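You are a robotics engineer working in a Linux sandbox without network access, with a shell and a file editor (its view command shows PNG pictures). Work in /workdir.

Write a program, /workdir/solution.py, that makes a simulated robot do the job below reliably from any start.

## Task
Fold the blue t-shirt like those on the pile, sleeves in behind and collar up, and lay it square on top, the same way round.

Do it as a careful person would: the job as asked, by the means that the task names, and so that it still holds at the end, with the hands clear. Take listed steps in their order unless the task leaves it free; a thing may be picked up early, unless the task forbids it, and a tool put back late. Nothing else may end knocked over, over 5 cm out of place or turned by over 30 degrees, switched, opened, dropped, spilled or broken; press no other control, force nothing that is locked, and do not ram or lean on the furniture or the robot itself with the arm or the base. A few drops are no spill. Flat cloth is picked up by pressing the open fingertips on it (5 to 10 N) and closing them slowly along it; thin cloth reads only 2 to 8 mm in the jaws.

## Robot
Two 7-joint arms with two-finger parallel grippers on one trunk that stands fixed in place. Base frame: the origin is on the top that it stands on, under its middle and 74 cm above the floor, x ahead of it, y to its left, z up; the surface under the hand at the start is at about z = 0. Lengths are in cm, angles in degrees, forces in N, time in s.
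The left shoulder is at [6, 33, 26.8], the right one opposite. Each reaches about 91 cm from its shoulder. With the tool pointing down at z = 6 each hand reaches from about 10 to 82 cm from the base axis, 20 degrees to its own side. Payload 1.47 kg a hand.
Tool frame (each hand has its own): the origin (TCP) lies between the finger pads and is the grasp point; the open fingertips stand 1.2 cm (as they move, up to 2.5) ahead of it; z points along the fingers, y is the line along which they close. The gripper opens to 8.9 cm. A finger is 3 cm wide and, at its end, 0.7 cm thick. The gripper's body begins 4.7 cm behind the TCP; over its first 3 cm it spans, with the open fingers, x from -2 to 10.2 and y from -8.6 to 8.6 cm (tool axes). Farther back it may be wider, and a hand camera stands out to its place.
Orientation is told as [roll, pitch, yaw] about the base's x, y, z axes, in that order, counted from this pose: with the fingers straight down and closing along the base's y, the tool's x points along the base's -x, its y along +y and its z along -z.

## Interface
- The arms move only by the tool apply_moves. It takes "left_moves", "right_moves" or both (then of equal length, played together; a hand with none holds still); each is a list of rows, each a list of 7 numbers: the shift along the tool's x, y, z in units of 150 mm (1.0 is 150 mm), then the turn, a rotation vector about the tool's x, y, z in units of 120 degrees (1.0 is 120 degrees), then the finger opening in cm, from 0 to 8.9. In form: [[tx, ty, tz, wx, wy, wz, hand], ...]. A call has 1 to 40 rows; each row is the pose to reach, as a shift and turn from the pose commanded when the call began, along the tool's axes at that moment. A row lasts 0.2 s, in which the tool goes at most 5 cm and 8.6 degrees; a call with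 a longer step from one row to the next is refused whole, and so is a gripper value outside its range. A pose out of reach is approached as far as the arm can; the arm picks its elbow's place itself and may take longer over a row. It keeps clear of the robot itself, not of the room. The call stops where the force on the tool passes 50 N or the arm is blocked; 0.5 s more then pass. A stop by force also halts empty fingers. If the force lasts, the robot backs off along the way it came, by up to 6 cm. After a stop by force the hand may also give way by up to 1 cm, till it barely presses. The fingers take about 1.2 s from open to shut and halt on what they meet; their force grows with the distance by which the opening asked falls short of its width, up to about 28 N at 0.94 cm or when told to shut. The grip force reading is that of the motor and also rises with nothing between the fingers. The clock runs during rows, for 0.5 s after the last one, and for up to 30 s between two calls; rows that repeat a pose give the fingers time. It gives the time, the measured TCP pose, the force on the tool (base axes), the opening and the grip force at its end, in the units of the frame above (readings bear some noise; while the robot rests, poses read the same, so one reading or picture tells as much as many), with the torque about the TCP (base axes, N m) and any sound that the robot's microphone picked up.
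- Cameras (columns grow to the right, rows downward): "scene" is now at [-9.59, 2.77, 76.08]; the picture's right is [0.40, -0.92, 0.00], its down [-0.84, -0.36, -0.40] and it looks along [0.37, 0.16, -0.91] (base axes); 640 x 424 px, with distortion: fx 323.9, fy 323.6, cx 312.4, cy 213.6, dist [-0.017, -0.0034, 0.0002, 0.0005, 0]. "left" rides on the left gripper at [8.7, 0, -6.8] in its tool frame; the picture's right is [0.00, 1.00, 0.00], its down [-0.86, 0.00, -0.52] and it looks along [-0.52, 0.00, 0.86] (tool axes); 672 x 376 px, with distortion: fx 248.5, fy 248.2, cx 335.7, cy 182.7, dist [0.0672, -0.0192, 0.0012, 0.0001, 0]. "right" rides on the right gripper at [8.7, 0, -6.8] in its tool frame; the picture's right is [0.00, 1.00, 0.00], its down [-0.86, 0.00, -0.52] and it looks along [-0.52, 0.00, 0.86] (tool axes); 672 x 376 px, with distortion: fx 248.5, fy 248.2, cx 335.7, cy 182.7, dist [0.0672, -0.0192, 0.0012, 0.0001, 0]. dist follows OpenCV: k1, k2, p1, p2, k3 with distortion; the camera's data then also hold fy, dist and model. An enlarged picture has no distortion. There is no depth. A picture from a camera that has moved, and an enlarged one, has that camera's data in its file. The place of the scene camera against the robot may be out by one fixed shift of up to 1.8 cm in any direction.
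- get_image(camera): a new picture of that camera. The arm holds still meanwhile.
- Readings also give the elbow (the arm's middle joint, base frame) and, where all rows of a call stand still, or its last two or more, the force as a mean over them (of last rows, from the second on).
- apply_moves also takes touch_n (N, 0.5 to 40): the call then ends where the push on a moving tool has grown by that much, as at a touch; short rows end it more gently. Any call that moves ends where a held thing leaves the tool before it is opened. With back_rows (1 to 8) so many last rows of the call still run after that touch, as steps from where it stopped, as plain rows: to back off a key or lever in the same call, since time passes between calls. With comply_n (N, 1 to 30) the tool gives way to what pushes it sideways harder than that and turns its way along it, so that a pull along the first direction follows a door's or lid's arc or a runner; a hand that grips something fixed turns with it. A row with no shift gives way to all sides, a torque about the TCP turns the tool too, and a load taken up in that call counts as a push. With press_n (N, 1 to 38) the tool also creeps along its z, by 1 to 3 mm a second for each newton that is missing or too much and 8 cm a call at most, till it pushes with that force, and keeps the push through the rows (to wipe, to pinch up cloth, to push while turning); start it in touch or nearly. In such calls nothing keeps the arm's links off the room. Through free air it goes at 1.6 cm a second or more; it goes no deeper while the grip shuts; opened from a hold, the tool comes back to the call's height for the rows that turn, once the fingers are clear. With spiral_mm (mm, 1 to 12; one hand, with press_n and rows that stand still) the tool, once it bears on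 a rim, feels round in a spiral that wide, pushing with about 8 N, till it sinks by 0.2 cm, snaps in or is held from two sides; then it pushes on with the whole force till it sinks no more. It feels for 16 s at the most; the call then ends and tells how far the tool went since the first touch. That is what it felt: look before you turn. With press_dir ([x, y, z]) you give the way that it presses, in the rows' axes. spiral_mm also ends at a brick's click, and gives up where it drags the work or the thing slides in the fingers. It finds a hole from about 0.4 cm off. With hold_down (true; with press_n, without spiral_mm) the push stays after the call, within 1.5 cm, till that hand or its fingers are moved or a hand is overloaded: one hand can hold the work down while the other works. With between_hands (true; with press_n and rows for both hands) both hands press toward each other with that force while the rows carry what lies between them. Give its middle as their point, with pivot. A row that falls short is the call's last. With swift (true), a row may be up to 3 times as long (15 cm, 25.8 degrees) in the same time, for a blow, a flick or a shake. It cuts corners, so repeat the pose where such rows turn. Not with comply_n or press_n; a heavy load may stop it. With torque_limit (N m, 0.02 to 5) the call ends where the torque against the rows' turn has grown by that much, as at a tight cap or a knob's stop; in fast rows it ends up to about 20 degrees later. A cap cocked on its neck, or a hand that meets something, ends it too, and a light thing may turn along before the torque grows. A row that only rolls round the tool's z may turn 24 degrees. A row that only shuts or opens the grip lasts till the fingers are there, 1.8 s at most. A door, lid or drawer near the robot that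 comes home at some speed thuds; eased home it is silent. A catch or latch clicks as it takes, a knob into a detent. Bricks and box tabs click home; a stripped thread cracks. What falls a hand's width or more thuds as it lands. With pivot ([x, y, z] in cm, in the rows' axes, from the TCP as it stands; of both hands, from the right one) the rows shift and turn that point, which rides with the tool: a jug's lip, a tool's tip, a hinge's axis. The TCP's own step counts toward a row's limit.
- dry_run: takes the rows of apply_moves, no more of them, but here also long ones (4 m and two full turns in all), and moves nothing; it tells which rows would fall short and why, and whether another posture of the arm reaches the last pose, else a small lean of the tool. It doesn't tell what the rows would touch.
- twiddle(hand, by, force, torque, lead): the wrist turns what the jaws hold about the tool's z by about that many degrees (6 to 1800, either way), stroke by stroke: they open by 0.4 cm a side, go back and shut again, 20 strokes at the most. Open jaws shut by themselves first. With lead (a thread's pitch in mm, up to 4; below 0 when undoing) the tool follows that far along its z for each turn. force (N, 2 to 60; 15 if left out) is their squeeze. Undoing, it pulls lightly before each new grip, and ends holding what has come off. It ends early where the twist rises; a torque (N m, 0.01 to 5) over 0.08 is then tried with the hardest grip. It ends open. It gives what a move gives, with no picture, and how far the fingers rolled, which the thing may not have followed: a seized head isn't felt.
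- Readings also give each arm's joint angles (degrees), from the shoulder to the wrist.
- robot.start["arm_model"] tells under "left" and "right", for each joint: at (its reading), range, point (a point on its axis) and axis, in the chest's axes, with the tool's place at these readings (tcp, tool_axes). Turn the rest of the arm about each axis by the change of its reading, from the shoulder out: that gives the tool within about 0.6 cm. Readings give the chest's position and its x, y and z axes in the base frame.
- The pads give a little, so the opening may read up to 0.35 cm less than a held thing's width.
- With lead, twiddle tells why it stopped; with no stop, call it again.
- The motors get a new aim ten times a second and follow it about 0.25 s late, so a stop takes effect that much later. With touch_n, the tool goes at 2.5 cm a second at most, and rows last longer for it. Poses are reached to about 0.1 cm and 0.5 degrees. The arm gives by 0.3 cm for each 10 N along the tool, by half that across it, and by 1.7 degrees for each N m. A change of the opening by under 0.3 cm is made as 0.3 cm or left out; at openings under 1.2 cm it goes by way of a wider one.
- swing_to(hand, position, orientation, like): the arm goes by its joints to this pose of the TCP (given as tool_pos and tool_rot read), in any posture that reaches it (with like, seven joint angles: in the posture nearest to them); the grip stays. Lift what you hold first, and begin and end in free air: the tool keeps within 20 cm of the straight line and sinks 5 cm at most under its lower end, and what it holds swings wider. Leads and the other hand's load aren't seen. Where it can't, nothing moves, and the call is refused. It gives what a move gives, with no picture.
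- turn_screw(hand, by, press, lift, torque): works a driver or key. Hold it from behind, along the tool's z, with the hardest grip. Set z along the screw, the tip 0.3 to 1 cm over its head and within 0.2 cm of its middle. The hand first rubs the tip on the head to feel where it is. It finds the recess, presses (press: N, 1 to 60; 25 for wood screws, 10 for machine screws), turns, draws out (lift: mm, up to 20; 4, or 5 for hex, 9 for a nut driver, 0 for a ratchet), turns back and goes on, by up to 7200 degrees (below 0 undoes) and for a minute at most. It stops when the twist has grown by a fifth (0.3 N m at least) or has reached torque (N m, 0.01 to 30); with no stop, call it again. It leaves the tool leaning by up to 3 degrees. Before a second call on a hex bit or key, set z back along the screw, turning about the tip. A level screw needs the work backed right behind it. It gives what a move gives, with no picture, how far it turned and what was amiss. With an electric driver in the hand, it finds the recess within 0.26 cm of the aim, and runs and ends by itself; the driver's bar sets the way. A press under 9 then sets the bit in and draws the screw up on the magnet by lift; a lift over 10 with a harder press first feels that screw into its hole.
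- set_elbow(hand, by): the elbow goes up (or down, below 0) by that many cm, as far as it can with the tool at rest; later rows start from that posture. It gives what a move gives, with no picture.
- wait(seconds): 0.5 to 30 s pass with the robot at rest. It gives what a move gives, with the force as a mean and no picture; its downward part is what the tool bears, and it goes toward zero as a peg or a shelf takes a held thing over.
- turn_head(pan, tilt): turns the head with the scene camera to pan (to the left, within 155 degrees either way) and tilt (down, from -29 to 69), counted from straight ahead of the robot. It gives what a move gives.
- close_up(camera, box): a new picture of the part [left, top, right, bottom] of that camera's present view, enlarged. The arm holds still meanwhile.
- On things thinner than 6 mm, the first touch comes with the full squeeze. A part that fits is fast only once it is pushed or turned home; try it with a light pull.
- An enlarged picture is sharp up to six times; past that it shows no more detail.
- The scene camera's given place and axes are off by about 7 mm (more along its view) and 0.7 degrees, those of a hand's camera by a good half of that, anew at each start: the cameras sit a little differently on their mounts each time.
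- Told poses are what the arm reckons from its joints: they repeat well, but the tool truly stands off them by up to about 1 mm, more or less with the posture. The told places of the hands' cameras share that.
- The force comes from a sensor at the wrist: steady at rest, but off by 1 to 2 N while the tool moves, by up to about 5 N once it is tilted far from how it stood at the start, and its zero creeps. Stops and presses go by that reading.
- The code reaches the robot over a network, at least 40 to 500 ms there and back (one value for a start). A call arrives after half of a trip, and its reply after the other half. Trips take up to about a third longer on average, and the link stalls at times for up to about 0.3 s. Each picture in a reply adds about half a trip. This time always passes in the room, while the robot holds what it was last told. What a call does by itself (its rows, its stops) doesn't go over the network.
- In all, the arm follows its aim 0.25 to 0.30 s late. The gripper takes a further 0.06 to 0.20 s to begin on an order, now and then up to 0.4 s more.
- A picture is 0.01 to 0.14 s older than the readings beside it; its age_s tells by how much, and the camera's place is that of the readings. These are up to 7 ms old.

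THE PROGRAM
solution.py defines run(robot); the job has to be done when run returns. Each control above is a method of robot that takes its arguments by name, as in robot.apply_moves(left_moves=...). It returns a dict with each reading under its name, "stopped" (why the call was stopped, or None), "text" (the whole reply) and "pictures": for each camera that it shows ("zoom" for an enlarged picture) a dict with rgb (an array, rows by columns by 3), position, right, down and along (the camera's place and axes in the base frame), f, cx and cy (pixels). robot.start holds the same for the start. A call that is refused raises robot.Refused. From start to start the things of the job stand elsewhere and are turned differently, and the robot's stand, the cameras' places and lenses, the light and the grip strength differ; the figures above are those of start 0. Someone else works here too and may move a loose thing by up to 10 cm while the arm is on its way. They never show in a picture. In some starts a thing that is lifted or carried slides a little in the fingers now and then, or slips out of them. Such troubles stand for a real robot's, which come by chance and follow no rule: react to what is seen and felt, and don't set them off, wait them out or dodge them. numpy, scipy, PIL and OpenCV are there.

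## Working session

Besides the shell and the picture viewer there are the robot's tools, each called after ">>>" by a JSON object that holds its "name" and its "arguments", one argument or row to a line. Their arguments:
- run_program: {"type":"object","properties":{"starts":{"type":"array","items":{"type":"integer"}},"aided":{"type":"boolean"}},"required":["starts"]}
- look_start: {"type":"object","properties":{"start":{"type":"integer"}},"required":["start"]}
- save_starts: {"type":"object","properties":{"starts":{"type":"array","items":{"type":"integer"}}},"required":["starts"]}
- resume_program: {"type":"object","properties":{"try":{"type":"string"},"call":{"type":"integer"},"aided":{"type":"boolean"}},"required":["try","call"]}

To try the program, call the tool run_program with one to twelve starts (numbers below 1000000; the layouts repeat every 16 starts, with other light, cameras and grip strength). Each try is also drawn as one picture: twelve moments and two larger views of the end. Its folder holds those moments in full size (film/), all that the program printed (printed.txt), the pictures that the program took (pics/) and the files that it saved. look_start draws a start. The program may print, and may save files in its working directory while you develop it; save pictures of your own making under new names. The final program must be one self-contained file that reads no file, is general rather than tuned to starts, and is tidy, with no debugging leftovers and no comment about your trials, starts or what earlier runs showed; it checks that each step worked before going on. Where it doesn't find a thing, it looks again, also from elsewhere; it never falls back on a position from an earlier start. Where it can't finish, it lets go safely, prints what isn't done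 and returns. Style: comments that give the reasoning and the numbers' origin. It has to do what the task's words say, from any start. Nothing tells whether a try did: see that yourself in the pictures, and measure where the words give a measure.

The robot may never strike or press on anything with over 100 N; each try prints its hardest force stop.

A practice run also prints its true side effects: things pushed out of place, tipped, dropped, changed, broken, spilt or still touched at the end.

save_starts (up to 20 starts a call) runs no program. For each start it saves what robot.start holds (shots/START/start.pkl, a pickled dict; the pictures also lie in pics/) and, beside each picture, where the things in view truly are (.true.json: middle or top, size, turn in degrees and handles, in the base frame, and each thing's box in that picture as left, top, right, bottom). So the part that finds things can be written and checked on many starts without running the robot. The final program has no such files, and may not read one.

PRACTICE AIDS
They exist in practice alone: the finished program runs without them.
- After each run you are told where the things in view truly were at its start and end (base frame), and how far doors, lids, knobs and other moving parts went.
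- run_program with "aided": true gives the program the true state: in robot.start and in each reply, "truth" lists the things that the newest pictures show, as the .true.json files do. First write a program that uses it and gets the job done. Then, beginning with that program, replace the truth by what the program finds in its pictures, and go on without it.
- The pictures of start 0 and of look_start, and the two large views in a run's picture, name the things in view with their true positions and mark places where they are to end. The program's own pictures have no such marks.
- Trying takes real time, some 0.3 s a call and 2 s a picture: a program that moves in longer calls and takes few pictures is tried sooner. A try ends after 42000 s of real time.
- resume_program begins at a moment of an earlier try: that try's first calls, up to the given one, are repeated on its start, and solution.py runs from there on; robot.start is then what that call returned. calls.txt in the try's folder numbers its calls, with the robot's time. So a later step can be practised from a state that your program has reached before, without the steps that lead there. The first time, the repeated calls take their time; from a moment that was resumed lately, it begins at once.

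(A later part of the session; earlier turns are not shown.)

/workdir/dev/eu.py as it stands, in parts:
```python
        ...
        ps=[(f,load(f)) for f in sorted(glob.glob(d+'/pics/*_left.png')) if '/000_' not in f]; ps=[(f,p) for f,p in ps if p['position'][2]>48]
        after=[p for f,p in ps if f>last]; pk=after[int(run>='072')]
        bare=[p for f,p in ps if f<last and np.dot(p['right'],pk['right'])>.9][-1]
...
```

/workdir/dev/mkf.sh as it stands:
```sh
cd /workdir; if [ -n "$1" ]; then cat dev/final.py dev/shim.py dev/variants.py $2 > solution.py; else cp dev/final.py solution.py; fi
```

>>> {"name": "run_program", "arguments": {
  "starts": [211,198,38413,204,207,193,212,213,215,216,218,224],
  "aided": true
}}

```text
start 211: the program ran to its end; ended at 187 s after 80 calls; force stops 0; side effects: none; picture: runs/072_start211/film.png
truly, at the start (base frame, cm): blue t-shirt middle [30.1, -3.5, 0.8], its own corners (two of the hem, then the upper outer ends) [[51.4, -18.8, 1.6], [39.8, 15.4, 1.6], [9.2, 18.2, 0.3], [25.3, -19.4, 0.9]], the middle of its top edge [13.7, -13.0, 0.6], 55% lying open
truly, at the end (base frame, cm): blue t-shirt middle [38.5, 56.7, 5.0], its own corners (two of the hem, then the upper outer ends) [[25.6, 54.4, 4.1], [26.7, 63.1, 4.4], [30.1, 52.6, 4.0], [33.6, 62.2, 4.8]], the middle of its top edge [19.7, 57.5, 4.1], 30% lying open; folded blue t-shirt middle [36.9, 56.0, 2.9], turned 86.0 degrees
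top 7.6 seen far 17.9 FR FL NL NR [17.8, -12.9, 6.3, 17.2, 14.5, 5.5, -16.1, 15.6, 5.4, -15.1, -14.1, 4.6] True
top 7.6 seen far 17.8 FR FL NL NR [17.8, -12.9, 6.3, 17.2, 14.5, 4.6, -16.1, 15.7, 5.3, -15.1, -14.1, 4.6] True
The shirt lies folded on the pile.

start 198: the program ran to its end; ended at 171 s after 80 calls; force stops 0; side effects: none; picture: runs/072_start198/film.png
truly, at the start (base frame, cm): blue t-shirt middle [35.1, 8.6, 0.8], its own corners (two of the hem, then the upper outer ends) [[53.8, -9.8, 1.6], [47.5, 25.7, 1.6], [17.8, 33.2, 0.3], [27.9, -6.5, 0.9]], the middle of its top edge [17.5, 1.7, 0.6], 55% lying open; folded blue t-shirt middle [38.4, 62.0, 2.9], turned 94.0 degrees; folded blue t-shirt middle [36.9, 61.2, 0.9], turned 91.0 degrees
truly, at the end (base frame, cm): blue t-shirt middle [39.4, 63.2, 5.0], its own corners (two of the hem, then the upper outer ends) [[28.9, 54.9, 4.8], [29.5, 63.8, 4.8], [31.8, 57.1, 4.0], [32.6, 66.7, 5.0]], the middle of its top edge [20.8, 62.0, 4.1], 30% lying open
top 8.3 seen far 18.4 FR FL NL NR [18.2, -12.7, 6.5, 18.0, 13.6, 6.6, -16.6, 14.1, 6.0, -14.9, -14.2, 4.9] True
top 7.3 seen far 18.2 FR FL NL NR [18.2, -12.7, 6.5, 17.7, 14.2, 5.2, -16.6, 14.1, 6.0, -14.9, -14.2, 4.8] True
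The shirt lies folded on the pile.

start 38413: the program ran to its end; ended at 184 s after 80 calls; force stops 0; side effects: none; picture: runs/072_start38413/film.png
truly, at the start (base frame, cm): blue t-shirt middle [29.2, -1.8, 0.8], its own corners (two of the hem, then the upper outer ends) [[45.9, -22.0, 1.6], [43.3, 14.0, 1.6], [14.4, 24.5, 0.3], [20.5, -16.0, 0.9]], the middle of its top edge [10.9, -6.9, 0.6], 55% lying open
truly, at the end (base frame, cm): blue t-shirt middle [38.0, 53.9, 4.9], its own corners (two of the hem, then the upper outer ends) [[31.0, 41.8, 5.4], [27.3, 53.0, 4.4], [31.0, 46.3, 4.0], [31.5, 57.1, 4.9]], the middle of its top edge [19.4, 50.7, 4.1], 30% lying open; folded blue t-shirt middle [35.7, 53.0, 2.9], turned 99.0 degrees; folded blue t-shirt middle [34.3, 52.0, 0.9], turned 97.0 degrees
top 8.1 seen far 18.7 FR FL NL NR [19.2, -12.5, 5.9, 18.4, 13.5, 5.3, -16.4, 13.3, 5.1, -14.4, -14.1, 5.9] True
top 6.8 seen far 18.7 FR FL NL NR [19.2, -12.5, 6.0, 18.7, 13.8, 6.0, -16.7, 12.9, 6.1, -14.4, -14.1, 5.9] True
The shirt lies folded on the pile.

start 204: the program ran to its end; ended at 208 s after 81 calls; force stops 0; side effects: none; picture: runs/072_start204/film.png
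truly, at the start (base frame, cm): blue t-shirt middle [33.2, 7.9, 0.8], its own corners (two of the hem, then the upper outer ends) [[51.7, -10.5, 1.6], [45.7, 25.0, 1.6], [16.0, 32.7, 0.3], [25.9, -7.0, 0.9]], the middle of its top edge [15.5, 1.2, 0.6], 55% lying open; folded blue t-shirt middle [32.7, 61.2, 2.9], turned 100.0 degrees; folded blue t-shirt middle [31.3, 59.7, 0.9], turned 97.0 degrees
truly, at the end (base frame, cm): blue t-shirt middle [33.5, 61.6, 4.9], its own corners (two of the hem, then the upper outer ends) [[25.6, 54.0, 5.2], [20.9, 62.7, 4.4], [25.2, 54.6, 4.0], [28.2, 64.7, 5.6]], the middle of its top edge [15.5, 57.0, 4.1], 31% lying open
top 8.3 seen far 17.5 FR FL NL NR [18.5, -12.9, 5.0, 16.4, 13.8, 6.3, -17.1, 15.0, 4.9, -15.1, -14.7, 5.3] True
top 6.9 seen far 17.5 FR FL NL NR [18.5, -12.9, 5.1, 17.3, 13.5, 4.8, -17.1, 15.0, 4.9, -15.1, -14.7, 5.3] True
The shirt lies folded on the pile.

start 207: the program ran to its end; ended at 202 s after 83 calls; force stops 0; side effects: none; picture: runs/072_start207/film.png
truly, at the start (base frame, cm): blue t-shirt middle [35.0, 10.7, 0.8], its own corners (two of the hem, then the upper outer ends) [[51.3, -9.8, 1.6], [49.4, 26.2, 1.6], [20.8, 37.3, 0.3], [26.0, -3.3, 0.9]], the middle of its top edge [16.7, 6.1, 0.6], 55% lying open
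truly, at the end (base frame, cm): blue t-shirt middle [39.0, 67.9, 5.2], its own corners (two of the hem, then the upper outer ends) [[25.9, 64.6, 4.3], [31.3, 69.5, 4.5], [28.4, 62.8, 4.0], [33.8, 72.4, 4.6]], the middle of its top edge [19.6, 70.1, 4.1], 30% lying open
top 8.7 seen far 19.9 FR FL NL NR [18.2, -12.5, 5.9, 20.4, 10.8, 6.4, -17.2, 14.0, 5.8, -14.8, -14.4, 4.0] True
top 8.6 seen far 19.4 FR FL NL NR [18.1, -12.4, 5.9, 18.9, 11.8, 5.4, -17.3, 14.0, 5.5, -14.8, -14.4, 4.1] True
The shirt lies folded on the pile.

start 193: the program ran to its end; ended at 239 s after 97 calls; force stops 0; side effects: none; picture: runs/072_start193/film.png
truly, at the start (base frame, cm): blue t-shirt middle [27.6, -5.7, 0.8], its own corners (two of the hem, then the upper outer ends) [[46.4, -23.9, 1.6], [39.9, 11.5, 1.6], [10.1, 18.8, 0.3], [20.5, -20.8, 0.9]], the middle of its top edge [10.0, -12.7, 0.6], 55% lying open
truly, at the end (base frame, cm): blue t-shirt middle [22.3, 57.3, 4.9], its own corners (two of the hem, then the upper outer ends) [[11.0, 49.2, 5.3], [13.0, 58.1, 4.4], [13.5, 51.6, 4.0], [16.6, 61.5, 4.9]], the middle of its top edge [3.3, 59.7, 4.1], 30% lying open
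top 7.8 seen far 19.6 FR FL NL NR [18.7, -12.3, 6.9, 19.0, 13.5, 6.6, -16.5, 13.3, 5.6, -13.6, -14.3, 4.2] True
top 7.0 seen far 18.6 FR FL NL NR [18.6, -12.2, 6.9, 17.7, 14.3, 5.4, -16.5, 13.3, 5.5, -13.6, -14.3, 4.2] True
The shirt lies folded on the pile.

start 212: the program ran to its end; ended at 203 s after 83 calls; force stops 0; side effects: none; picture: runs/072_start212/film.png
truly, at the start (base frame, cm): blue t-shirt middle [33.6, 11.5, 0.8], its own corners (two of the hem, then the upper outer ends) [[52.2, -6.9, 1.6], [46.1, 28.6, 1.6], [16.4, 36.3, 0.3], [26.3, -3.4, 0.9]], the middle of its top edge [15.9, 4.8, 0.6], 55% lying open; folded blue t-shirt middle [31.3, 64.1, 2.9], turned 95.0 degrees; folded blue t-shirt middle [29.8, 63.0, 0.9], turned 93.0 degrees
truly, at the end (base frame, cm): blue t-shirt middle [32.9, 65.4, 5.0], its own corners (two of the hem, then the upper outer ends) [[20.6, 59.3, 5.4], [20.3, 68.8, 4.6], [26.9, 60.5, 4.0], [25.7, 69.9, 5.7]], the middle of its top edge [14.4, 62.8, 4.1], 30% lying open
top 7.7 seen far 19.2 FR FL NL NR [18.1, -13.9, 7.1, 18.6, 14.0, 6.6, -15.0, 15.0, 5.4, -14.6, -14.5, 4.7] True
top 7.8 seen far 18.5 FR FL NL NR [18.1, -13.8, 7.2, 18.3, 14.2, 6.9, -15.0, 15.0, 5.4, -14.6, -14.6, 4.7] True
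The shirt lies folded on the pile.

start 213: the program ran to its end; ended at 214 s after 84 calls; force stops 0; side effects: none; picture: runs/072_start213/film.png
truly, at the start (base frame, cm): blue t-shirt middle [33.3, 12.5, 0.8], its own corners (two of the hem, then the upper outer ends) [[50.9, -6.8, 1.6], [46.6, 28.9, 1.6], [17.3, 38.1, 0.3], [25.2, -2.1, 0.9]], the middle of its top edge [15.3, 6.6, 0.6], 55% lying open; folded blue t-shirt middle [31.6, 62.3, 2.9], turned 85.0 degrees
truly, at the end (base frame, cm): blue t-shirt middle [33.1, 62.1, 5.1], its own corners (two of the hem, then the upper outer ends) [[24.9, 50.8, 4.4], [23.3, 64.4, 4.1], [26.7, 58.0, 4.0], [31.9, 51.5, 4.9]], the middle of its top edge [14.7, 64.8, 4.1], 30% lying open
top 8.1 seen far 18.0 FR FL NL NR [15.7, -12.8, 6.9, 18.4, 12.8, 4.8, -16.3, 14.9, 5.4, -16.1, -14.5, 4.6] True
top 8.0 seen far 17.9 FR FL NL NR [15.8, -12.7, 6.9, 18.3, 13.6, 5.1, -16.2, 15.0, 5.3, -16.1, -14.5, 4.6] True
The shirt lies folded on the pile.

start 215: the program ran to its end; ended at 225 s after 97 calls; force stops 0; side effects: none; picture: runs/072_start215/film.png
truly, at the start (base frame, cm): blue t-shirt middle [32.0, 0.4, 0.8], its own corners (two of the hem, then the upper outer ends) [[50.0, -18.6, 1.6], [45.0, 17.1, 1.6], [15.6, 25.6, 0.3], [24.3, -14.4, 0.9]], the middle of its top edge [14.2, -5.9, 0.6], 55% lying open; folded blue t-shirt middle [29.6, 58.9, 2.9], turned 74.0 degrees; folded blue t-shirt middle [28.1, 58.2, 0.9], turned 72.0 degrees
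truly, at the end (base frame, cm): blue t-shirt middle [32.5, 57.4, 4.9], its own corners (two of the hem, then the upper outer ends) [[17.0, 53.3, 4.4], [24.2, 58.3, 4.4], [23.2, 52.9, 4.0], [27.6, 63.2, 4.9]], the middle of its top edge [14.1, 62.6, 4.1], 30% lying open
top 8.6 seen far 20.0 FR FL NL NR [17.7, -13.6, 6.1, 20.1, 12.2, 4.9, -16.1, 13.4, 6.1, -14.3, -14.4, 4.5] True
top 8.9 seen far 18.5 FR FL NL NR [17.6, -13.8, 6.1, 19.1, 12.0, 5.6, -16.0, 13.6, 6.1, -14.4, -14.2, 4.5] True
The shirt lies folded on the pile.

start 216: the program ran to its end; ended at 216 s after 99 calls; force stops 0; side effects: none; picture: runs/072_start216/film.png
truly, at the start (base frame, cm): blue t-shirt middle [31.7, -3.1, 0.8], its own corners (two of the hem, then the upper outer ends) [[46.4, -24.8, 1.6], [47.3, 11.2, 1.6], [19.6, 24.4, 0.3], [21.7, -16.5, 0.9]], the middle of its top edge [13.1, -6.4, 0.6], 55% lying open
truly, at the end (base frame, cm): blue t-shirt middle [24.8, 60.0, 4.9], its own corners (two of the hem, then the upper outer ends) [[16.7, 49.0, 5.3], [14.5, 59.4, 4.4], [19.6, 53.2, 4.1], [18.1, 62.3, 4.9]], the middle of its top edge [6.8, 54.2, 4.1], 31% lying open
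top 7.9 seen far 18.1 FR FL NL NR [17.0, -13.7, 7.0, 18.7, 13.8, 4.5, -15.8, 14.7, 5.4, -15.4, -13.8, 5.5] True
top 7.9 seen far 18.0 FR FL NL NR [17.0, -13.7, 7.0, 18.6, 14.0, 4.3, -15.8, 14.8, 5.4, -15.4, -13.8, 5.5] True
The shirt lies folded on the pile.

start 218: the program ran to its end; ended at 246 s after 100 calls; force stops 0; side effects: none; picture: runs/072_start218/film.png
truly, at the start (base frame, cm): blue t-shirt middle [27.5, -4.9, 0.8], its own corners (two of the hem, then the upper outer ends) [[47.8, -21.4, 1.6], [38.3, 13.4, 1.6], [7.9, 18.0, 0.3], [21.7, -20.5, 0.9]], the middle of its top edge [10.6, -13.4, 0.6], 55% lying open
truly, at the end (base frame, cm): blue t-shirt middle [30.0, 56.5, 5.2], its own corners (two of the hem, then the upper outer ends) [[21.1, 47.8, 5.7], [20.4, 57.9, 4.4], [24.6, 50.5, 4.1], [24.9, 59.8, 4.9]], the middle of its top edge [11.4, 56.2, 4.1], 29% lying open
top 9.0 seen far 19.4 FR FL NL NR [16.5, -14.2, 7.5, 19.3, 9.6, 7.5, -15.2, 14.3, 4.3, -14.4, -14.4, 4.8] True
top 9.3 seen far 18.1 FR FL NL NR [16.5, -14.2, 7.5, 17.6, 10.3, 6.5, -15.2, 14.3, 4.3, -14.4, -14.4, 4.8] True
The shirt lies folded on the pile.

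start 224: the program ran to its end; ended at 237 s after 99 calls; force stops 0; side effects: none; picture: runs/072_start224/film.png
truly, at the start (base frame, cm): blue t-shirt middle [29.4, 14.8, 0.8], its own corners (two of the hem, then the upper outer ends) [[41.3, -8.5, 1.6], [46.5, 27.2, 1.6], [20.7, 43.6, 0.3], [17.8, 2.8, 0.9]], the middle of its top edge [10.5, 13.8, 0.6], 55% lying open
truly, at the end (base frame, cm): blue t-shirt middle [29.0, 74.4, 5.1], its own corners (two of the hem, then the upper outer ends) [[14.6, 72.3, 4.1], [21.2, 76.5, 4.5], [19.0, 70.5, 4.0], [24.0, 80.5, 5.7]], the middle of its top edge [10.2, 78.6, 4.1], 30% lying open
top 8.4 seen far 18.7 FR FL NL NR [17.9, -13.0, 6.5, 18.2, 13.0, 5.8, -16.8, 13.8, 6.1, -15.3, -14.6, 4.7] True
top 7.5 seen far 18.7 FR FL NL NR [17.9, -13.0, 6.5, 18.0, 13.5, 4.6, -16.8, 13.8, 6.1, -15.3, -14.6, 4.7] True
The shirt lies folded on the pile.
```

```bash
cd /workdir && sh dev/mkf.sh; python3 - <<'E'
s=open('dev/eu.py').read()
s=s.replace("pk=after[0]","pk=after[int(run>='072')]")
open('dev/eu.py','w').write(s)
E
rm -f /tmp/m.png /tmp/e.png; python3 dev/eu.py 072 | cut -c1-150
```

```text
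      left n/m/f | right n/m/f | far l/m/r | neck l/r
193 [ 14.1  14.2  13.9 -14.5 -14.3 -14.3  18.7  18.5  18.4 -18.4 -18.3] LxW 36.9 x 28.4 over 0.2 short 0.4 | end 36.6 x 28.4
198 [ 14.4  14.2  13.8 -13.7 -13.6 -13.9  18.4  17.8  17.5 -17.6 -17.9] LxW 35.7 x 27.9 over 0.1 short 1.1 | end 35.6 x 27.8
204 [ 14.5  14.2  13.9 -14.2 -13.9 -14.1  17.8  17.3  17.6 -18.5 -17.9] LxW 35.8 x 28.3 over 0.2 short 1.3 | end 35.9 x 28.3
207 [ 14.2  13.9  13.3 -13.7 -13.5 -13.6  19.7  18.6  17.6 -18.2 -18.3] LxW 36.9 x 27.4 over 1.1 short 1.0 | end 36.9 x 27.5
211 [ 15.7  14.9  14.4 -13.6 -13.4 -14.1  18.3  17.8  17.9 -18.6 -18.6] LxW 36.6 x 28.7 over 1.4 short 0.9 | end 36.7 x 28.7
212 [ 15.3  14.8  14.6 -14.4 -14.1 -14.8  19.2  18.8  18.7 -17.9 -17.8] LxW 36.8 x 29.3 over 1.0 short 0.8 | end 36.9 x 29.3
213 [ 14.8  14.5  14.2 -14.2 -14.2 -14.3  18.1  17.1  16.6 -17.9 -18.3] LxW 35.4 x 28.7 over 0.5 short 2.0 | end 35.4 x 28.7
215 [ 14.1  14.1  13.8 -14.3 -14.2 -14.2  19.4  18.8  18.5 -18.3 -17.8] LxW 37.0 x 28.2 over 0.8 short 0.8 | end 37.1 x 28.3
216 [ 14.8  14.5  14.3 -13.8 -13.8 -14.4  18.9  18.3  17.5 -17.7 -17.7] LxW 36.0 x 28.6 over 0.5 short 1.1 | end 35.9 x 28.6
218 [ 14.4  14.4  12.8 -14.6 -14.6 -15.1  18.7  17.8  17.6 -17.8 -18.1] LxW 36.0 x 28.6 over 0.8 short 1.5 | end 35.9 x 28.7
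224 [ 13.5  13.7  13.7 -13.9 -13.5 -13.7  19.1  18.5  17.6 -18.4 -18.1] LxW 36.6 x 27.4 over 0.5 short 1.0 | end 36.6 x 27.4
38413 [ 14.7  14.7  14.3 -14.3 -14.3 -14.1  19.7  18.9  18.8 -18.3 -18.1] LxW 37.3 x 28.8 over 1.1 short 0.5 | end 37.4 x 28.8
mean [ 14.5  14.3  13.9 -14.1 -13.9 -14.2  18.8  18.2  17.9 -18.1 -18.1] 
sd   [0.6 0.4 0.5 0.3 0.4 0.4 0.6 0.6 0.6 0.3 0.2] 
bare [ 14.1  13.7  13.2 -13.8 -13.7 -13.6  17.7  17.8  17.4 -17.4 -17.3]
```

View /tmp/m.png

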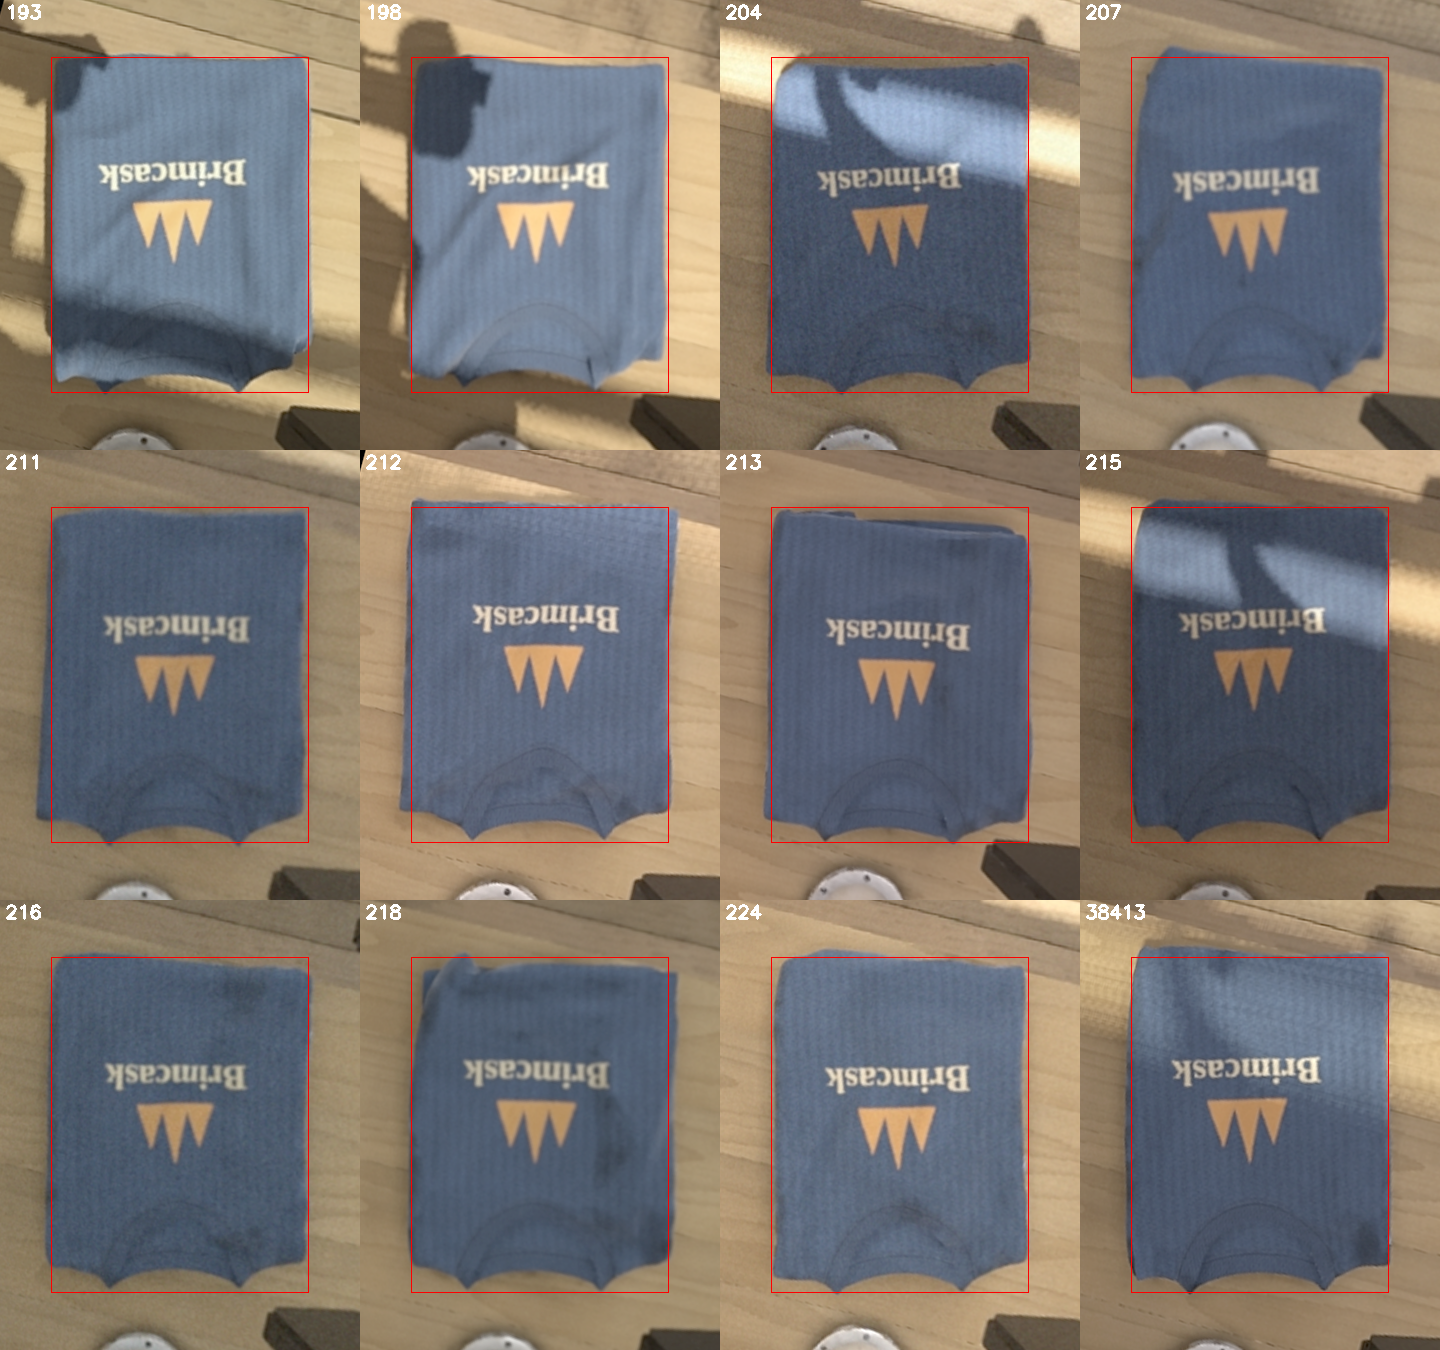

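```bash
cd /workdir && md5sum solution.py dev/final.py dev/final_064.py && wc -l solution.py && grep -n "tidy_corner\|look_at_packet" solution.py && ls runs | tail -15
```

```text
022fbd2e252e5dfe7f68e8afd1cbd539  solution.py
022fbd2e252e5dfe7f68e8afd1cbd539  dev/final.py
4e5b2b0a6558fcc4a88bec5fc1dedc7a  dev/final_064.py
1010 solution.py
635:    def look_at_packet(self):
645:    def tidy_corner(self):
650:        self.look_at_packet()
662:        ink = self.look_at_packet()
996:                attempt(self.pile.tidy_corner)
069_start998410
070_start73609
071_start998410
072_start193
072_start198
072_start204
072_start207
072_start211
072_start212
072_start213
072_start215
072_start216
072_start218
072_start224
072_start38413
```

```bash
cd /workdir && diff dev/final_064.py dev/final.py
```

```text
12c12
< 5. The left hand slides the pile back to where it stood.
---
> 5. The left hand pats down the thickest corner and slides the pile back to where it stood.
635c635
<     def inspect_packet(self):
---
>     def look_at_packet(self):
637c637
<         Gives what is amiss with it, or None."""
---
>         Gives the middle of its print."""
641c641
<             return 'it does not show on the pile'
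---
>             raise Trouble('the shirt does not show on the pile')
642a643,662
>         return print_middle(found[0], blue, self.frame)
> 
>     def tidy_corner(self):
>         """Where the left fold crosses the half fold, a doubled edge is bent once more, and that corner
>         stands up and out. If it overhangs, the fingers nudge it in; it springs back by about 2 cm.
>         Then they pat it down. The path gives the fingertips' u and their height over the pile."""
>         arms, yaw = self.arms, ACROSS + self.frame[2]
>         self.look_at_packet()
>         path = [(15.8, 5.0), (15.8, 0.0)]
>         if self.outline[:, 0].max() > PILE_HALF[0] + 0.5:
>             path = [(23.5, 5.0), (23.5, 0.3), (17.3, 0.3), (19.5, 0.6), (19.5, 5.0)] + path
>         poses = [held('left', (*place((u, 9.3), self.frame), PILE_TOP + height), yaw) for u, height in path]
>         arms.swing('left', (*poses[0][0][:2], 17), yaw)
>         arms.go({'left': (*poses[0], 3.5)})     # two fingers so far apart span the corner
>         arms.move(*[{'left': goal, 'step': 1.5} for goal in poses[1:]], touch_n=4.0)
>         arms.go({'left': (arms.at('left') + (0, 0, 9),), 'step': 2.5}, {'left': (None, None, OPEN)})
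> 
>     def inspect_packet(self):
>         """Gives what is amiss with the shirt on the pile, or None."""
>         ink = self.look_at_packet()
646d665
<         ink = print_middle(found[0], blue, self.frame)
976a996
>                 attempt(self.pile.tidy_corner)
```

```bash
cd /workdir && for s in 193 198 204 207 211 212 213 215 216 218 224 38413; do echo "== $s"; grep -v "^$" runs/072_start$s/printed.txt | tail -6 | cut -c1-220; done; cat dev/wrap5.py
```

```text
== 193
top 7.8 seen far 19.6 FR FL NL NR [18.7, -12.3, 6.9, 19.0, 13.5, 6.6, -16.5, 13.3, 5.6, -13.6, -14.3, 4.2] True
top 7.0 seen far 18.6 FR FL NL NR [18.6, -12.2, 6.9, 17.7, 14.3, 5.4, -16.5, 13.3, 5.5, -13.6, -14.3, 4.2] True
The shirt lies folded on the pile.
== 198
top 8.3 seen far 18.4 FR FL NL NR [18.2, -12.7, 6.5, 18.0, 13.6, 6.6, -16.6, 14.1, 6.0, -14.9, -14.2, 4.9] True
top 7.3 seen far 18.2 FR FL NL NR [18.2, -12.7, 6.5, 17.7, 14.2, 5.2, -16.6, 14.1, 6.0, -14.9, -14.2, 4.8] True
The shirt lies folded on the pile.
== 204
top 8.3 seen far 17.5 FR FL NL NR [18.5, -12.9, 5.0, 16.4, 13.8, 6.3, -17.1, 15.0, 4.9, -15.1, -14.7, 5.3] True
top 6.9 seen far 17.5 FR FL NL NR [18.5, -12.9, 5.1, 17.3, 13.5, 4.8, -17.1, 15.0, 4.9, -15.1, -14.7, 5.3] True
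The shirt lies folded on the pile.
== 207
top 8.7 seen far 19.9 FR FL NL NR [18.2, -12.5, 5.9, 20.4, 10.8, 6.4, -17.2, 14.0, 5.8, -14.8, -14.4, 4.0] True
top 8.6 seen far 19.4 FR FL NL NR [18.1, -12.4, 5.9, 18.9, 11.8, 5.4, -17.3, 14.0, 5.5, -14.8, -14.4, 4.1] True
The shirt lies folded on the pile.
== 211
top 7.6 seen far 17.9 FR FL NL NR [17.8, -12.9, 6.3, 17.2, 14.5, 5.5, -16.1, 15.6, 5.4, -15.1, -14.1, 4.6] True
top 7.6 seen far 17.8 FR FL NL NR [17.8, -12.9, 6.3, 17.2, 14.5, 4.6, -16.1, 15.7, 5.3, -15.1, -14.1, 4.6] True
The shirt lies folded on the pile.
== 212
top 7.7 seen far 19.2 FR FL NL NR [18.1, -13.9, 7.1, 18.6, 14.0, 6.6, -15.0, 15.0, 5.4, -14.6, -14.5, 4.7] True
top 7.8 seen far 18.5 FR FL NL NR [18.1, -13.8, 7.2, 18.3, 14.2, 6.9, -15.0, 15.0, 5.4, -14.6, -14.6, 4.7] True
The shirt lies folded on the pile.
== 213
top 8.1 seen far 18.0 FR FL NL NR [15.7, -12.8, 6.9, 18.4, 12.8, 4.8, -16.3, 14.9, 5.4, -16.1, -14.5, 4.6] True
top 8.0 seen far 17.9 FR FL NL NR [15.8, -12.7, 6.9, 18.3, 13.6, 5.1, -16.2, 15.0, 5.3, -16.1, -14.5, 4.6] True
The shirt lies folded on the pile.
== 215
top 8.6 seen far 20.0 FR FL NL NR [17.7, -13.6, 6.1, 20.1, 12.2, 4.9, -16.1, 13.4, 6.1, -14.3, -14.4, 4.5] True
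top 8.9 seen far 18.5 FR FL NL NR [17.6, -13.8, 6.1, 19.1, 12.0, 5.6, -16.0, 13.6, 6.1, -14.4, -14.2, 4.5] True
The shirt lies folded on the pile.
== 216
top 7.9 seen far 18.1 FR FL NL NR [17.0, -13.7, 7.0, 18.7, 13.8, 4.5, -15.8, 14.7, 5.4, -15.4, -13.8, 5.5] True
top 7.9 seen far 18.0 FR FL NL NR [17.0, -13.7, 7.0, 18.6, 14.0, 4.3, -15.8, 14.8, 5.4, -15.4, -13.8, 5.5] True
The shirt lies folded on the pile.
== 218
top 9.0 seen far 19.4 FR FL NL NR [16.5, -14.2, 7.5, 19.3, 9.6, 7.5, -15.2, 14.3, 4.3, -14.4, -14.4, 4.8] True
top 9.3 seen far 18.1 FR FL NL NR [16.5, -14.2, 7.5, 17.6, 10.3, 6.5, -15.2, 14.3, 4.3, -14.4, -14.4, 4.8] True
The shirt lies folded on the pile.
== 224
top 8.4 seen far 18.7 FR FL NL NR [17.9, -13.0, 6.5, 18.2, 13.0, 5.8, -16.8, 13.8, 6.1, -15.3, -14.6, 4.7] True
top 7.5 seen far 18.7 FR FL NL NR [17.9, -13.0, 6.5, 18.0, 13.5, 4.6, -16.8, 13.8, 6.1, -15.3, -14.6, 4.7] True
The shirt lies folded on the pile.
== 38413
top 8.1 seen far 18.7 FR FL NL NR [19.2, -12.5, 5.9, 18.4, 13.5, 5.3, -16.4, 13.3, 5.1, -14.4, -14.1, 5.9] True
top 6.8 seen far 18.7 FR FL NL NR [19.2, -12.5, 6.0, 18.7, 13.8, 6.0, -16.7, 12.9, 6.1, -14.4, -14.1, 5.9] True
The shirt lies folded on the pile.


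# ---- dev: truth round the tidy step
_look = Pile.look_at_packet
def look_at_packet(self):
    ink = _look(self); T = self.arms.truth
    pile = [t for t in T if t['name'].startswith('folded') and t['centre'][2] > 2]
    fr = np.r_[pile[0]['centre'][:2], pile[0]['yaw'] - 90] if pile else self.frame - (0.3, 0, 0)
    for t in T:
        if t['name'] == 'blue t-shirt':
            c = np.array(t['corners'])
            print('top', t['top_z'], 'seen far %.1f' % self.outline[:, 0].max(), 'FR FL NL NR', np.c_[local(c[:, :2], fr), c[:, 2]].round(1).ravel().tolist(), bool(pile))
    return ink
Pile.look_at_packet = look_at_packet
def picture(self, camera):
    r = self.call('get_image', camera=camera); self.truth = r.get('truth', [])
    return r['pictures'][camera]
Arms.picture = picture
```

```bash
cd /workdir && sed -n 1,140p solution.py
```

```text
"""Fold the blue t-shirt, sleeves behind and collar up, and lay it square on the pile.

The cloth keeps no crease, so a packet that is folded first and carried afterwards falls
open. Each fold is therefore made by hanging the shirt from two pinches and laying it down
along a path that turns back on itself, and the last folds are made on the pile itself:

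1. Shake out: the shirt is lifted by its far corners and laid down with the shoulders flat.
2. Half fold: it is lifted by the shoulders and laid down with the lower half under the chest.
3. The right arm cannot reach the pile, so the left hand slides the pile next to the shirt.
4. Side folds: the shirt is lifted along its right fold line and laid on the pile so that
   both sides, with the sleeves, end up underneath.
5. The left hand pats down the thickest corner and slides the pile back to where it stood.

Before each step the robot looks and does whatever is due next, so a step that went wrong, or
that somebody undid, is simply done again.

Lengths are in cm, angles in degrees. A "frame" is (x, y, heading). In the frame of a shirt or
of the pile, u runs from the collar toward the hem and v to the left of that. The shirt's frame
starts between its neck points, the pile's frame at its middle.
"""
from itertools import zip_longest

import cv2
import numpy as np
from scipy import ndimage, optimize
from scipy.spatial.transform import Rotation

# ------------------------------------------------------------------ the robot

HANDS = ('left', 'right')
SIDE = {'left': 1.0, 'right': -1.0}
SHOULDER = {'left': np.array([6.0, 33.0]), 'right': np.array([6.0, -33.0])}
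SHOULDER_Z = 26.8
WRIST_BACK, WRIST_ASIDE = 25.0, 7.6         # the wrist's centre from the TCP, by the arm model
TIP = 2.4                                   # shut fingertips stand this far ahead of the TCP
OPEN = 8.9
DOWN = np.diag([-1.0, 1.0, -1.0])           # tool axes at orientation [0, 0, 0]
OUTWARD = {'left': 270.0, 'right': 90.0}    # yaws with the cameras outside, looking inward
ACROSS = 180.0                              # yaw with the jaws closing along y, wrist in mid-range

# ------------------------------------------------------------------ the things

# The shirt's top edge, (u, v): shoulder, neck point, back of the neck, and the same again.
TOP_EDGE = [(5.0, -19), (1.7, -9.2), (0, -7.3), (1.5, -5), (2.2, 0), (1.5, 5), (0, 7.3), (1.7, 9.2), (5.0, 19)]
NECK_POINTS = [corner for corner in TOP_EDGE if corner[0] == 0]
SHIRT_LENGTH = 65.8         # neck points to hem, less the 1.5 that the bend of a fold takes up
PILE_SIZE = np.array([35.0, 27.5])          # as the camera sees it
PILE_HALF = np.array([18.6, 14.3])          # as the fingers feel it
PILE_TOP = 3.9              # two shirts of 2 cm
FOLD = PILE_HALF[1]         # the side folds lie this far from the shirt's middle

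# ------------------------------------------------------------------ the half fold

HEM_U = 6.8                 # where the hem has to end under the chest for a packet 36.3 long
HANG_X = 19.5               # the hem lands 5 beyond the hands, and so HEM_U from the middle of NECK_X

# The half-folded shirt lies where both hands reach its right fold line, and the pile is
# brought just clear of its left sleeve. Turned by 10 degrees, the pile's near end leaves the
# right wrist room to pass the left upper arm.
SHIRT_Y = -9.0
NECK_X = (16.0, 20.5)       # nearer is too close to the right arm's foot, farther is off the table
WORK = np.array([37.5, 35.5, 10.0])

# ------------------------------------------------------------------ the side folds
# From the pinches, 37 cm of cloth hang down to the shirt's left edge: 28.5 for the top of the
# packet and its bend, 8.5 for the flap. Heights are above the pile, places are its v.
# An edge that is set down plumb may buckle to either side; one that trails always folds inward.
CARRY_HEIGHT = 39.0         # the edge swings clear and only the sleeve brushes the pile
TOUCH_V, TOUCH_HEIGHT = 7.0, 36.0           # the edge is down, some cm short of its place
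TURN_V, TURN_HEIGHT = 17.5, 32.0            # it has been trailed to its place, 8.5 from the left fold
SKEW = 2.8                  # the doubled far end is stiffer and trails more: its hand goes farther
TAUT = 1.3                  # the hands part by this much, which takes up what the pinches gathered
FAR_INSET = 3.3             # half fold to far pinch: a finger's width, just behind the fold's bulge
TILT = {'left': 30.0, 'right': 20.0}        # lifts the cloth beyond each pinch, which would droop into a pleat


class Trouble(Exception):
    """A step did not work out."""


# ------------------------------------------------------------------ plane geometry

def unit(degrees):
    return np.array([np.cos(np.radians(degrees)), np.sin(np.radians(degrees))])


def bearing(vector):
    return float(np.degrees(np.arctan2(vector[1], vector[0])))


def wrap(degrees, period=360.0):
    return (degrees + period / 2) % period - period / 2


def place(points, frame):
    """Points (u, v) of a frame, in the base frame."""
    points = np.asarray(points, float)
    return np.asarray(frame[:2]) + points[..., :1] * unit(frame[2]) + points[..., 1:] * unit(frame[2] + 90)


def local(points, frame):
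    """Points of the base frame as (u, v) of a frame."""
    offset = np.asarray(points, float) - np.asarray(frame[:2])
    return np.stack([offset @ unit(frame[2]), offset @ unit(frame[2] + 90)], -1)


def polyline(corners):
    """Points 1 cm apart along a line through the corners."""
    corners = np.asarray(corners, float)
    run_up = np.r_[0, np.cumsum(np.linalg.norm(np.diff(corners, axis=0), axis=1))]
    stations = np.linspace(0, run_up[-1], int(run_up[-1]) + 1)
    return np.stack([np.interp(stations, run_up, corners[:, i]) for i in (0, 1)], -1)


def shifts(reach, spacing):
    """A square grid of shifts round zero."""
    steps = np.arange(-reach, reach + spacing / 2, spacing)
    return np.stack(np.meshgrid(steps, steps), -1).reshape(-1, 2)


# ------------------------------------------------------------------ seeing
# Pictures are redrawn on a map of the table, and all measuring is done on masks of that map.

PX = 4.0                                    # map cells per cm
MAP_X, MAP_Y = (-12.0, 72.0), (-62.0, 110.0)
GRID = np.stack(np.meshgrid(np.arange(*MAP_X, 1 / PX), np.arange(*MAP_Y, 1 / PX), indexing='ij'), -1)


def top_view(pic, z):
    """The picture redrawn on the map, as if everything in it lay at height z."""
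    rays = np.dstack([GRID, np.full(GRID.shape[:2], z)]) - np.asarray(pic['position'])
    depth = rays @ np.asarray(pic['along'])
    x, y = (rays @ np.asarray(pic[axis]) / np.maximum(depth, 1e-3) for axis in ('right', 'down'))
    r2 = x * x + y * y
    k1, k2, p1, p2, k3 = pic.get('dist', np.zeros(5))
    gain = 1 + r2 * (k1 + r2 * (k2 + r2 * k3))
    column = pic['f'] * (x * gain + 2 * p1 * x * y + p2 * (r2 + 2 * x * x)) + pic['cx']
    row = pic.get('fy', pic['f']) * (y * gain + p1 * (r2 + 2 * y * y) + 2 * p2 * x * y) + pic['cy']
    ahead = (depth > 1) & (r2 < 2.8)        # far outside the picture the lens formula folds back
    return cv2.remap(pic['rgb'], np.where(ahead, column, -9).astype('f4'), np.where(ahead, row, -9).astype('f4'),
```

```bash
cd /workdir && sed -n 560,700p solution.py; echo ......; sed -n 940,1010p solution.py
```

```text
            spot[1] += 0.5
        arms.swing('left', *hand(start, 3.5, 17))
        arms.go({'left': (*pose('left', *hand(start, 3.5, 10)), OPEN)})
        if arms.move({'left': pose('left', *hand(start, 3.5, 1.9))}, touch_n=8.0):
            end = start         # the fingers came down on the pile: it is not where it was
        else:
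            arms.move(*[{'left': pose('left', *hand(frame, 0, 1.9)), 'step': 2.0} for frame in path])
            end = goal
            arms.move({'left': (arms.at('left') - [*place(inward * 2.5, (0, 0, goal[2])), 0],)})
        arms.go({'left': pose('left', (*arms.at('left')[:2], 17), arms.yaw('left'))})
        self.track(end)

    def at_hand(self):
        """Whether it lies where both arms can lay the shirt on it."""
        return self.frame is not None and bool(np.all(np.abs(self.frame - WORK - (0, 0.2, 2.5)) < (3, 2, 5.5)))

    @staticmethod
    def turning_place(frame):
        """Where to push it first, along its own length, so that one sideways push then gets it to
        WORK; None if it can go straight. The sideways push has to keep it 8.5 from the middle of
        the left arm's foot, and may slant by 18 degrees before the fingers slide off."""
        near_corner = polyline([(-20, 7), (-20, -8), (-17.5, -14.5), (0, -14.5)])

        def moved(ahead):
            return frame + np.r_[ahead * unit(frame[2]), 0]

        def cost(ahead):
            via = moved(ahead)
            course = bearing(WORK[:2] - via[:2]) + 90
            slant = max(abs(course - via[2]), abs(course - WORK[2]))
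            room = min(np.linalg.norm(place(near_corner, via + part * (WORK - via)) - SHOULDER['left'], axis=1).min()
                       for part in np.linspace(0, 1, 20))
            extra_push = 20 + abs(via[0] - WORK[0] + 2) if ahead else 0
            return 10 * max(0, slant - 18) + 100 * max(0, 8.5 - room) + extra_push

        best = min([0, *range(4, 27), *range(-4, -13, -1)], key=cost)
        return moved(best) if best else None

    def fetch(self):
        if self.home is None:
            self.find()
        else:
            self.track(self.frame)
        for _ in range(6):
            if self.at_hand():
                self.pinpoint()
                return
            self.away = True
            if self.frame[1] < WORK[1] + 9:     # beside the arm's foot it can only be pushed out again
                self.push(self.frame + (0, 18, 0))
            else:
                via = self.turning_place(self.frame)
                self.push(WORK if via is None else via)
        raise Trouble('the pile could not be brought within reach')

    def put_back(self):
        """Pushes it back the way it came, and on while it is more than 2.5 cm short."""
        if not self.away:
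            return
        for stop in (self.turning_place(self.home), self.home):
            if stop is not None and not self.is_home() and np.linalg.norm((stop - self.frame)[:2]) > 2.5:
                self.push(stop)
        for _ in range(2):
            way = local(self.home[:2], self.frame)
            if max(-way[0], way[1]) < 2.5:
                break
            self.push(np.r_[place(way * ((1, 0) if -way[0] > way[1] else (0, 1)), self.frame), self.home[2]])
        self.away = False

    def is_home(self):
        """Within the 5 cm and 30 degrees allowed, with room for the camera's error."""
        if self.frame is None:
            return True
        return np.linalg.norm((self.frame - self.home)[:2]) < 3.6 and abs(self.frame[2] - self.home[2]) < 15

    def look_at_packet(self):
        """Looks at the shirt just laid on the pile, and takes the new outline to follow the pile by.
        Gives the middle of its print."""
        self.rim_z = PILE_TOP + 1.5
        found, blue = self.look(self.frame)
        if not found:
            raise Trouble('the shirt does not show on the pile')
        self.outline = local(rim_of(found[0])[::4], self.frame)
        return print_middle(found[0], blue, self.frame)

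    def tidy_corner(self):
        """Where the left fold crosses the half fold, a doubled edge is bent once more, and that corner
        stands up and out. If it overhangs, the fingers nudge it in; it springs back by about 2 cm.
        Then they pat it down. The path gives the fingertips' u and their height over the pile."""
        arms, yaw = self.arms, ACROSS + self.frame[2]
        self.look_at_packet()
        path = [(15.8, 5.0), (15.8, 0.0)]
        if self.outline[:, 0].max() > PILE_HALF[0] + 0.5:
            path = [(23.5, 5.0), (23.5, 0.3), (17.3, 0.3), (19.5, 0.6), (19.5, 5.0)] + path
        poses = [held('left', (*place((u, 9.3), self.frame), PILE_TOP + height), yaw) for u, height in path]
        arms.swing('left', (*poses[0][0][:2], 17), yaw)
        arms.go({'left': (*poses[0], 3.5)})     # two fingers so far apart span the corner
        arms.move(*[{'left': goal, 'step': 1.5} for goal in poses[1:]], touch_n=4.0)
        arms.go({'left': (arms.at('left') + (0, 0, 9),), 'step': 2.5}, {'left': (None, None, OPEN)})

    def inspect_packet(self):
        """Gives what is amiss with the shirt on the pile, or None."""
        ink = self.look_at_packet()
        overhang = (np.abs(self.outline) - PILE_HALF).max()
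        if overhang > 2.0:      # the 1.5 allowed and the camera's error
            return f'it sticks out over the pile by {overhang:.1f} cm'
        if self.ink is not None and (ink is None or np.abs(ink - self.ink).max() > 3.0):
            return 'its print does not lie over that of the shirt below'
        return None


# ------------------------------------------------------------------ the shirt

class Job:
    def __init__(self, robot):
        self.arms = Arms(robot)
        self.pile = Pile(self.arms)
        self.scene = []             # the blue patches in the head camera at the last survey
        self.shaken = False         # the shirt has been shaken out
        self.halved = False         # it was last laid down folded in half
        self.pile_fetched = False   # the last step saw to it that the pile is at hand
        self.laid = False           # the shirt has been laid on the pile
        self.repairs = set()        # those made so far; none gains by being made twice

    def scene_mask(self):
        return blue_in(self.arms.picture('scene'), 0.5)

    def survey(self):
        """Looks at the shirt with the hands' cameras; these are placed better than the head's. If
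        it does not show, or its collar is missing, perhaps behind a finger, they look again from higher up."""
        arms, first = self.arms, None
        beside_pile = local(GRID, self.pile.frame)[..., 1] < -16.5 if self.pile.at_hand() else GRID[..., 1] < 43
        arms.park()
        self.scene = patches(self.scene_mask(), neck=1.0)
        for shift in ((0, 0, 0), (-5, 0, 10), (5, 0, 10)):
            if any(shift):
                arms.travel({hand: (arms.perch(hand)[0] + shift, OUTWARD[hand]) for hand in HANDS})
            found = [patches(blue_in(arms.picture(hand), 0.7) & beside_pile) for hand in HANDS]
            if all(seen and seen[0].sum() > 600 * PX ** 2 for seen in found):   # even folded it covers 1000 cm2
                sighting = Sighting({hand: seen[0] for hand, seen in zip(HANDS, found)})
                if sighting.collar is not None or not self.shaken:
......
    def next_step(self):
        """Looks, and does what is due."""
        just_fetched, self.pile_fetched = self.pile_fetched, False
        sighting = self.survey()
        # The crumpled shirt is shaken out even if its collar shows: the rest may be tucked under.
        collar = sighting.collar if self.shaken else None
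        shirt = sighting.views['right']     # the half-folded shirt lies on this camera's side
        if self.halved and has_half_size(shirt):
            if collar is None and 'shake' in self.repairs:      # once more would take it over the table's edge
                raise Trouble('the shoulders do not lie flat')
            if collar is None:
                self.shake_half(shirt)
            elif not is_in_place(collar) or (sighting.is_tucked() and 'smooth' not in self.repairs):
                self.move_half(collar)
            elif not just_fetched:
                self.pile.fetch()
                self.pile_fetched = True
            else:
                self.fold_sides(sighting.shared_frame(), sighting.lengths())
        elif collar is not None:
            self.fold_half(collar)
        elif self.pile.away:        # shaking out needs the whole table
            self.pile.put_back()
        else:
            self.shake_out(sighting.views)

    def work(self):
        """Gives what is not done."""
        arms, undone = self.arms, []

        def attempt(step):
            try:
                step()
                return True
            except Trouble as trouble:
                print(f'Trouble: {trouble}.')
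            try:
                self.free_hands()
            except Trouble as trouble:
                print(f'Trouble while letting go: {trouble}.')
            return False

        def get_ready():
            arms.call('turn_head', pan=0, tilt=52)      # the shirt's and the pile's places are both in view
            for hand in HANDS[::-1]:
                arms.swing(hand, *arms.perch(hand))

        def inspect():
            fault = self.pile.inspect_packet()
            if fault:
                undone.append(f'the shirt is not folded neatly: {fault}')

        attempt(get_ready) or attempt(get_ready)
        for _ in range(8):          # four steps do the job; the rest are for second tries
            attempt(self.next_step)
            if self.laid:
                attempt(self.pile.tidy_corner)
                attempt(inspect) or attempt(inspect) or undone.append('the folded shirt could not be checked')
                break
        else:
            undone.append('the shirt is not folded and not on the pile')
        attempt(self.pile.put_back) or attempt(self.pile.put_back)
        if not self.pile.is_home():
            undone.append('the pile is not back in its place')
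        attempt(arms.park)
        return undone


def run(robot):
    undone = Job(robot).work()
    print('Not done: ' + '; '.join(undone) + '.' if undone else 'The shirt lies folded on the pile.')
```

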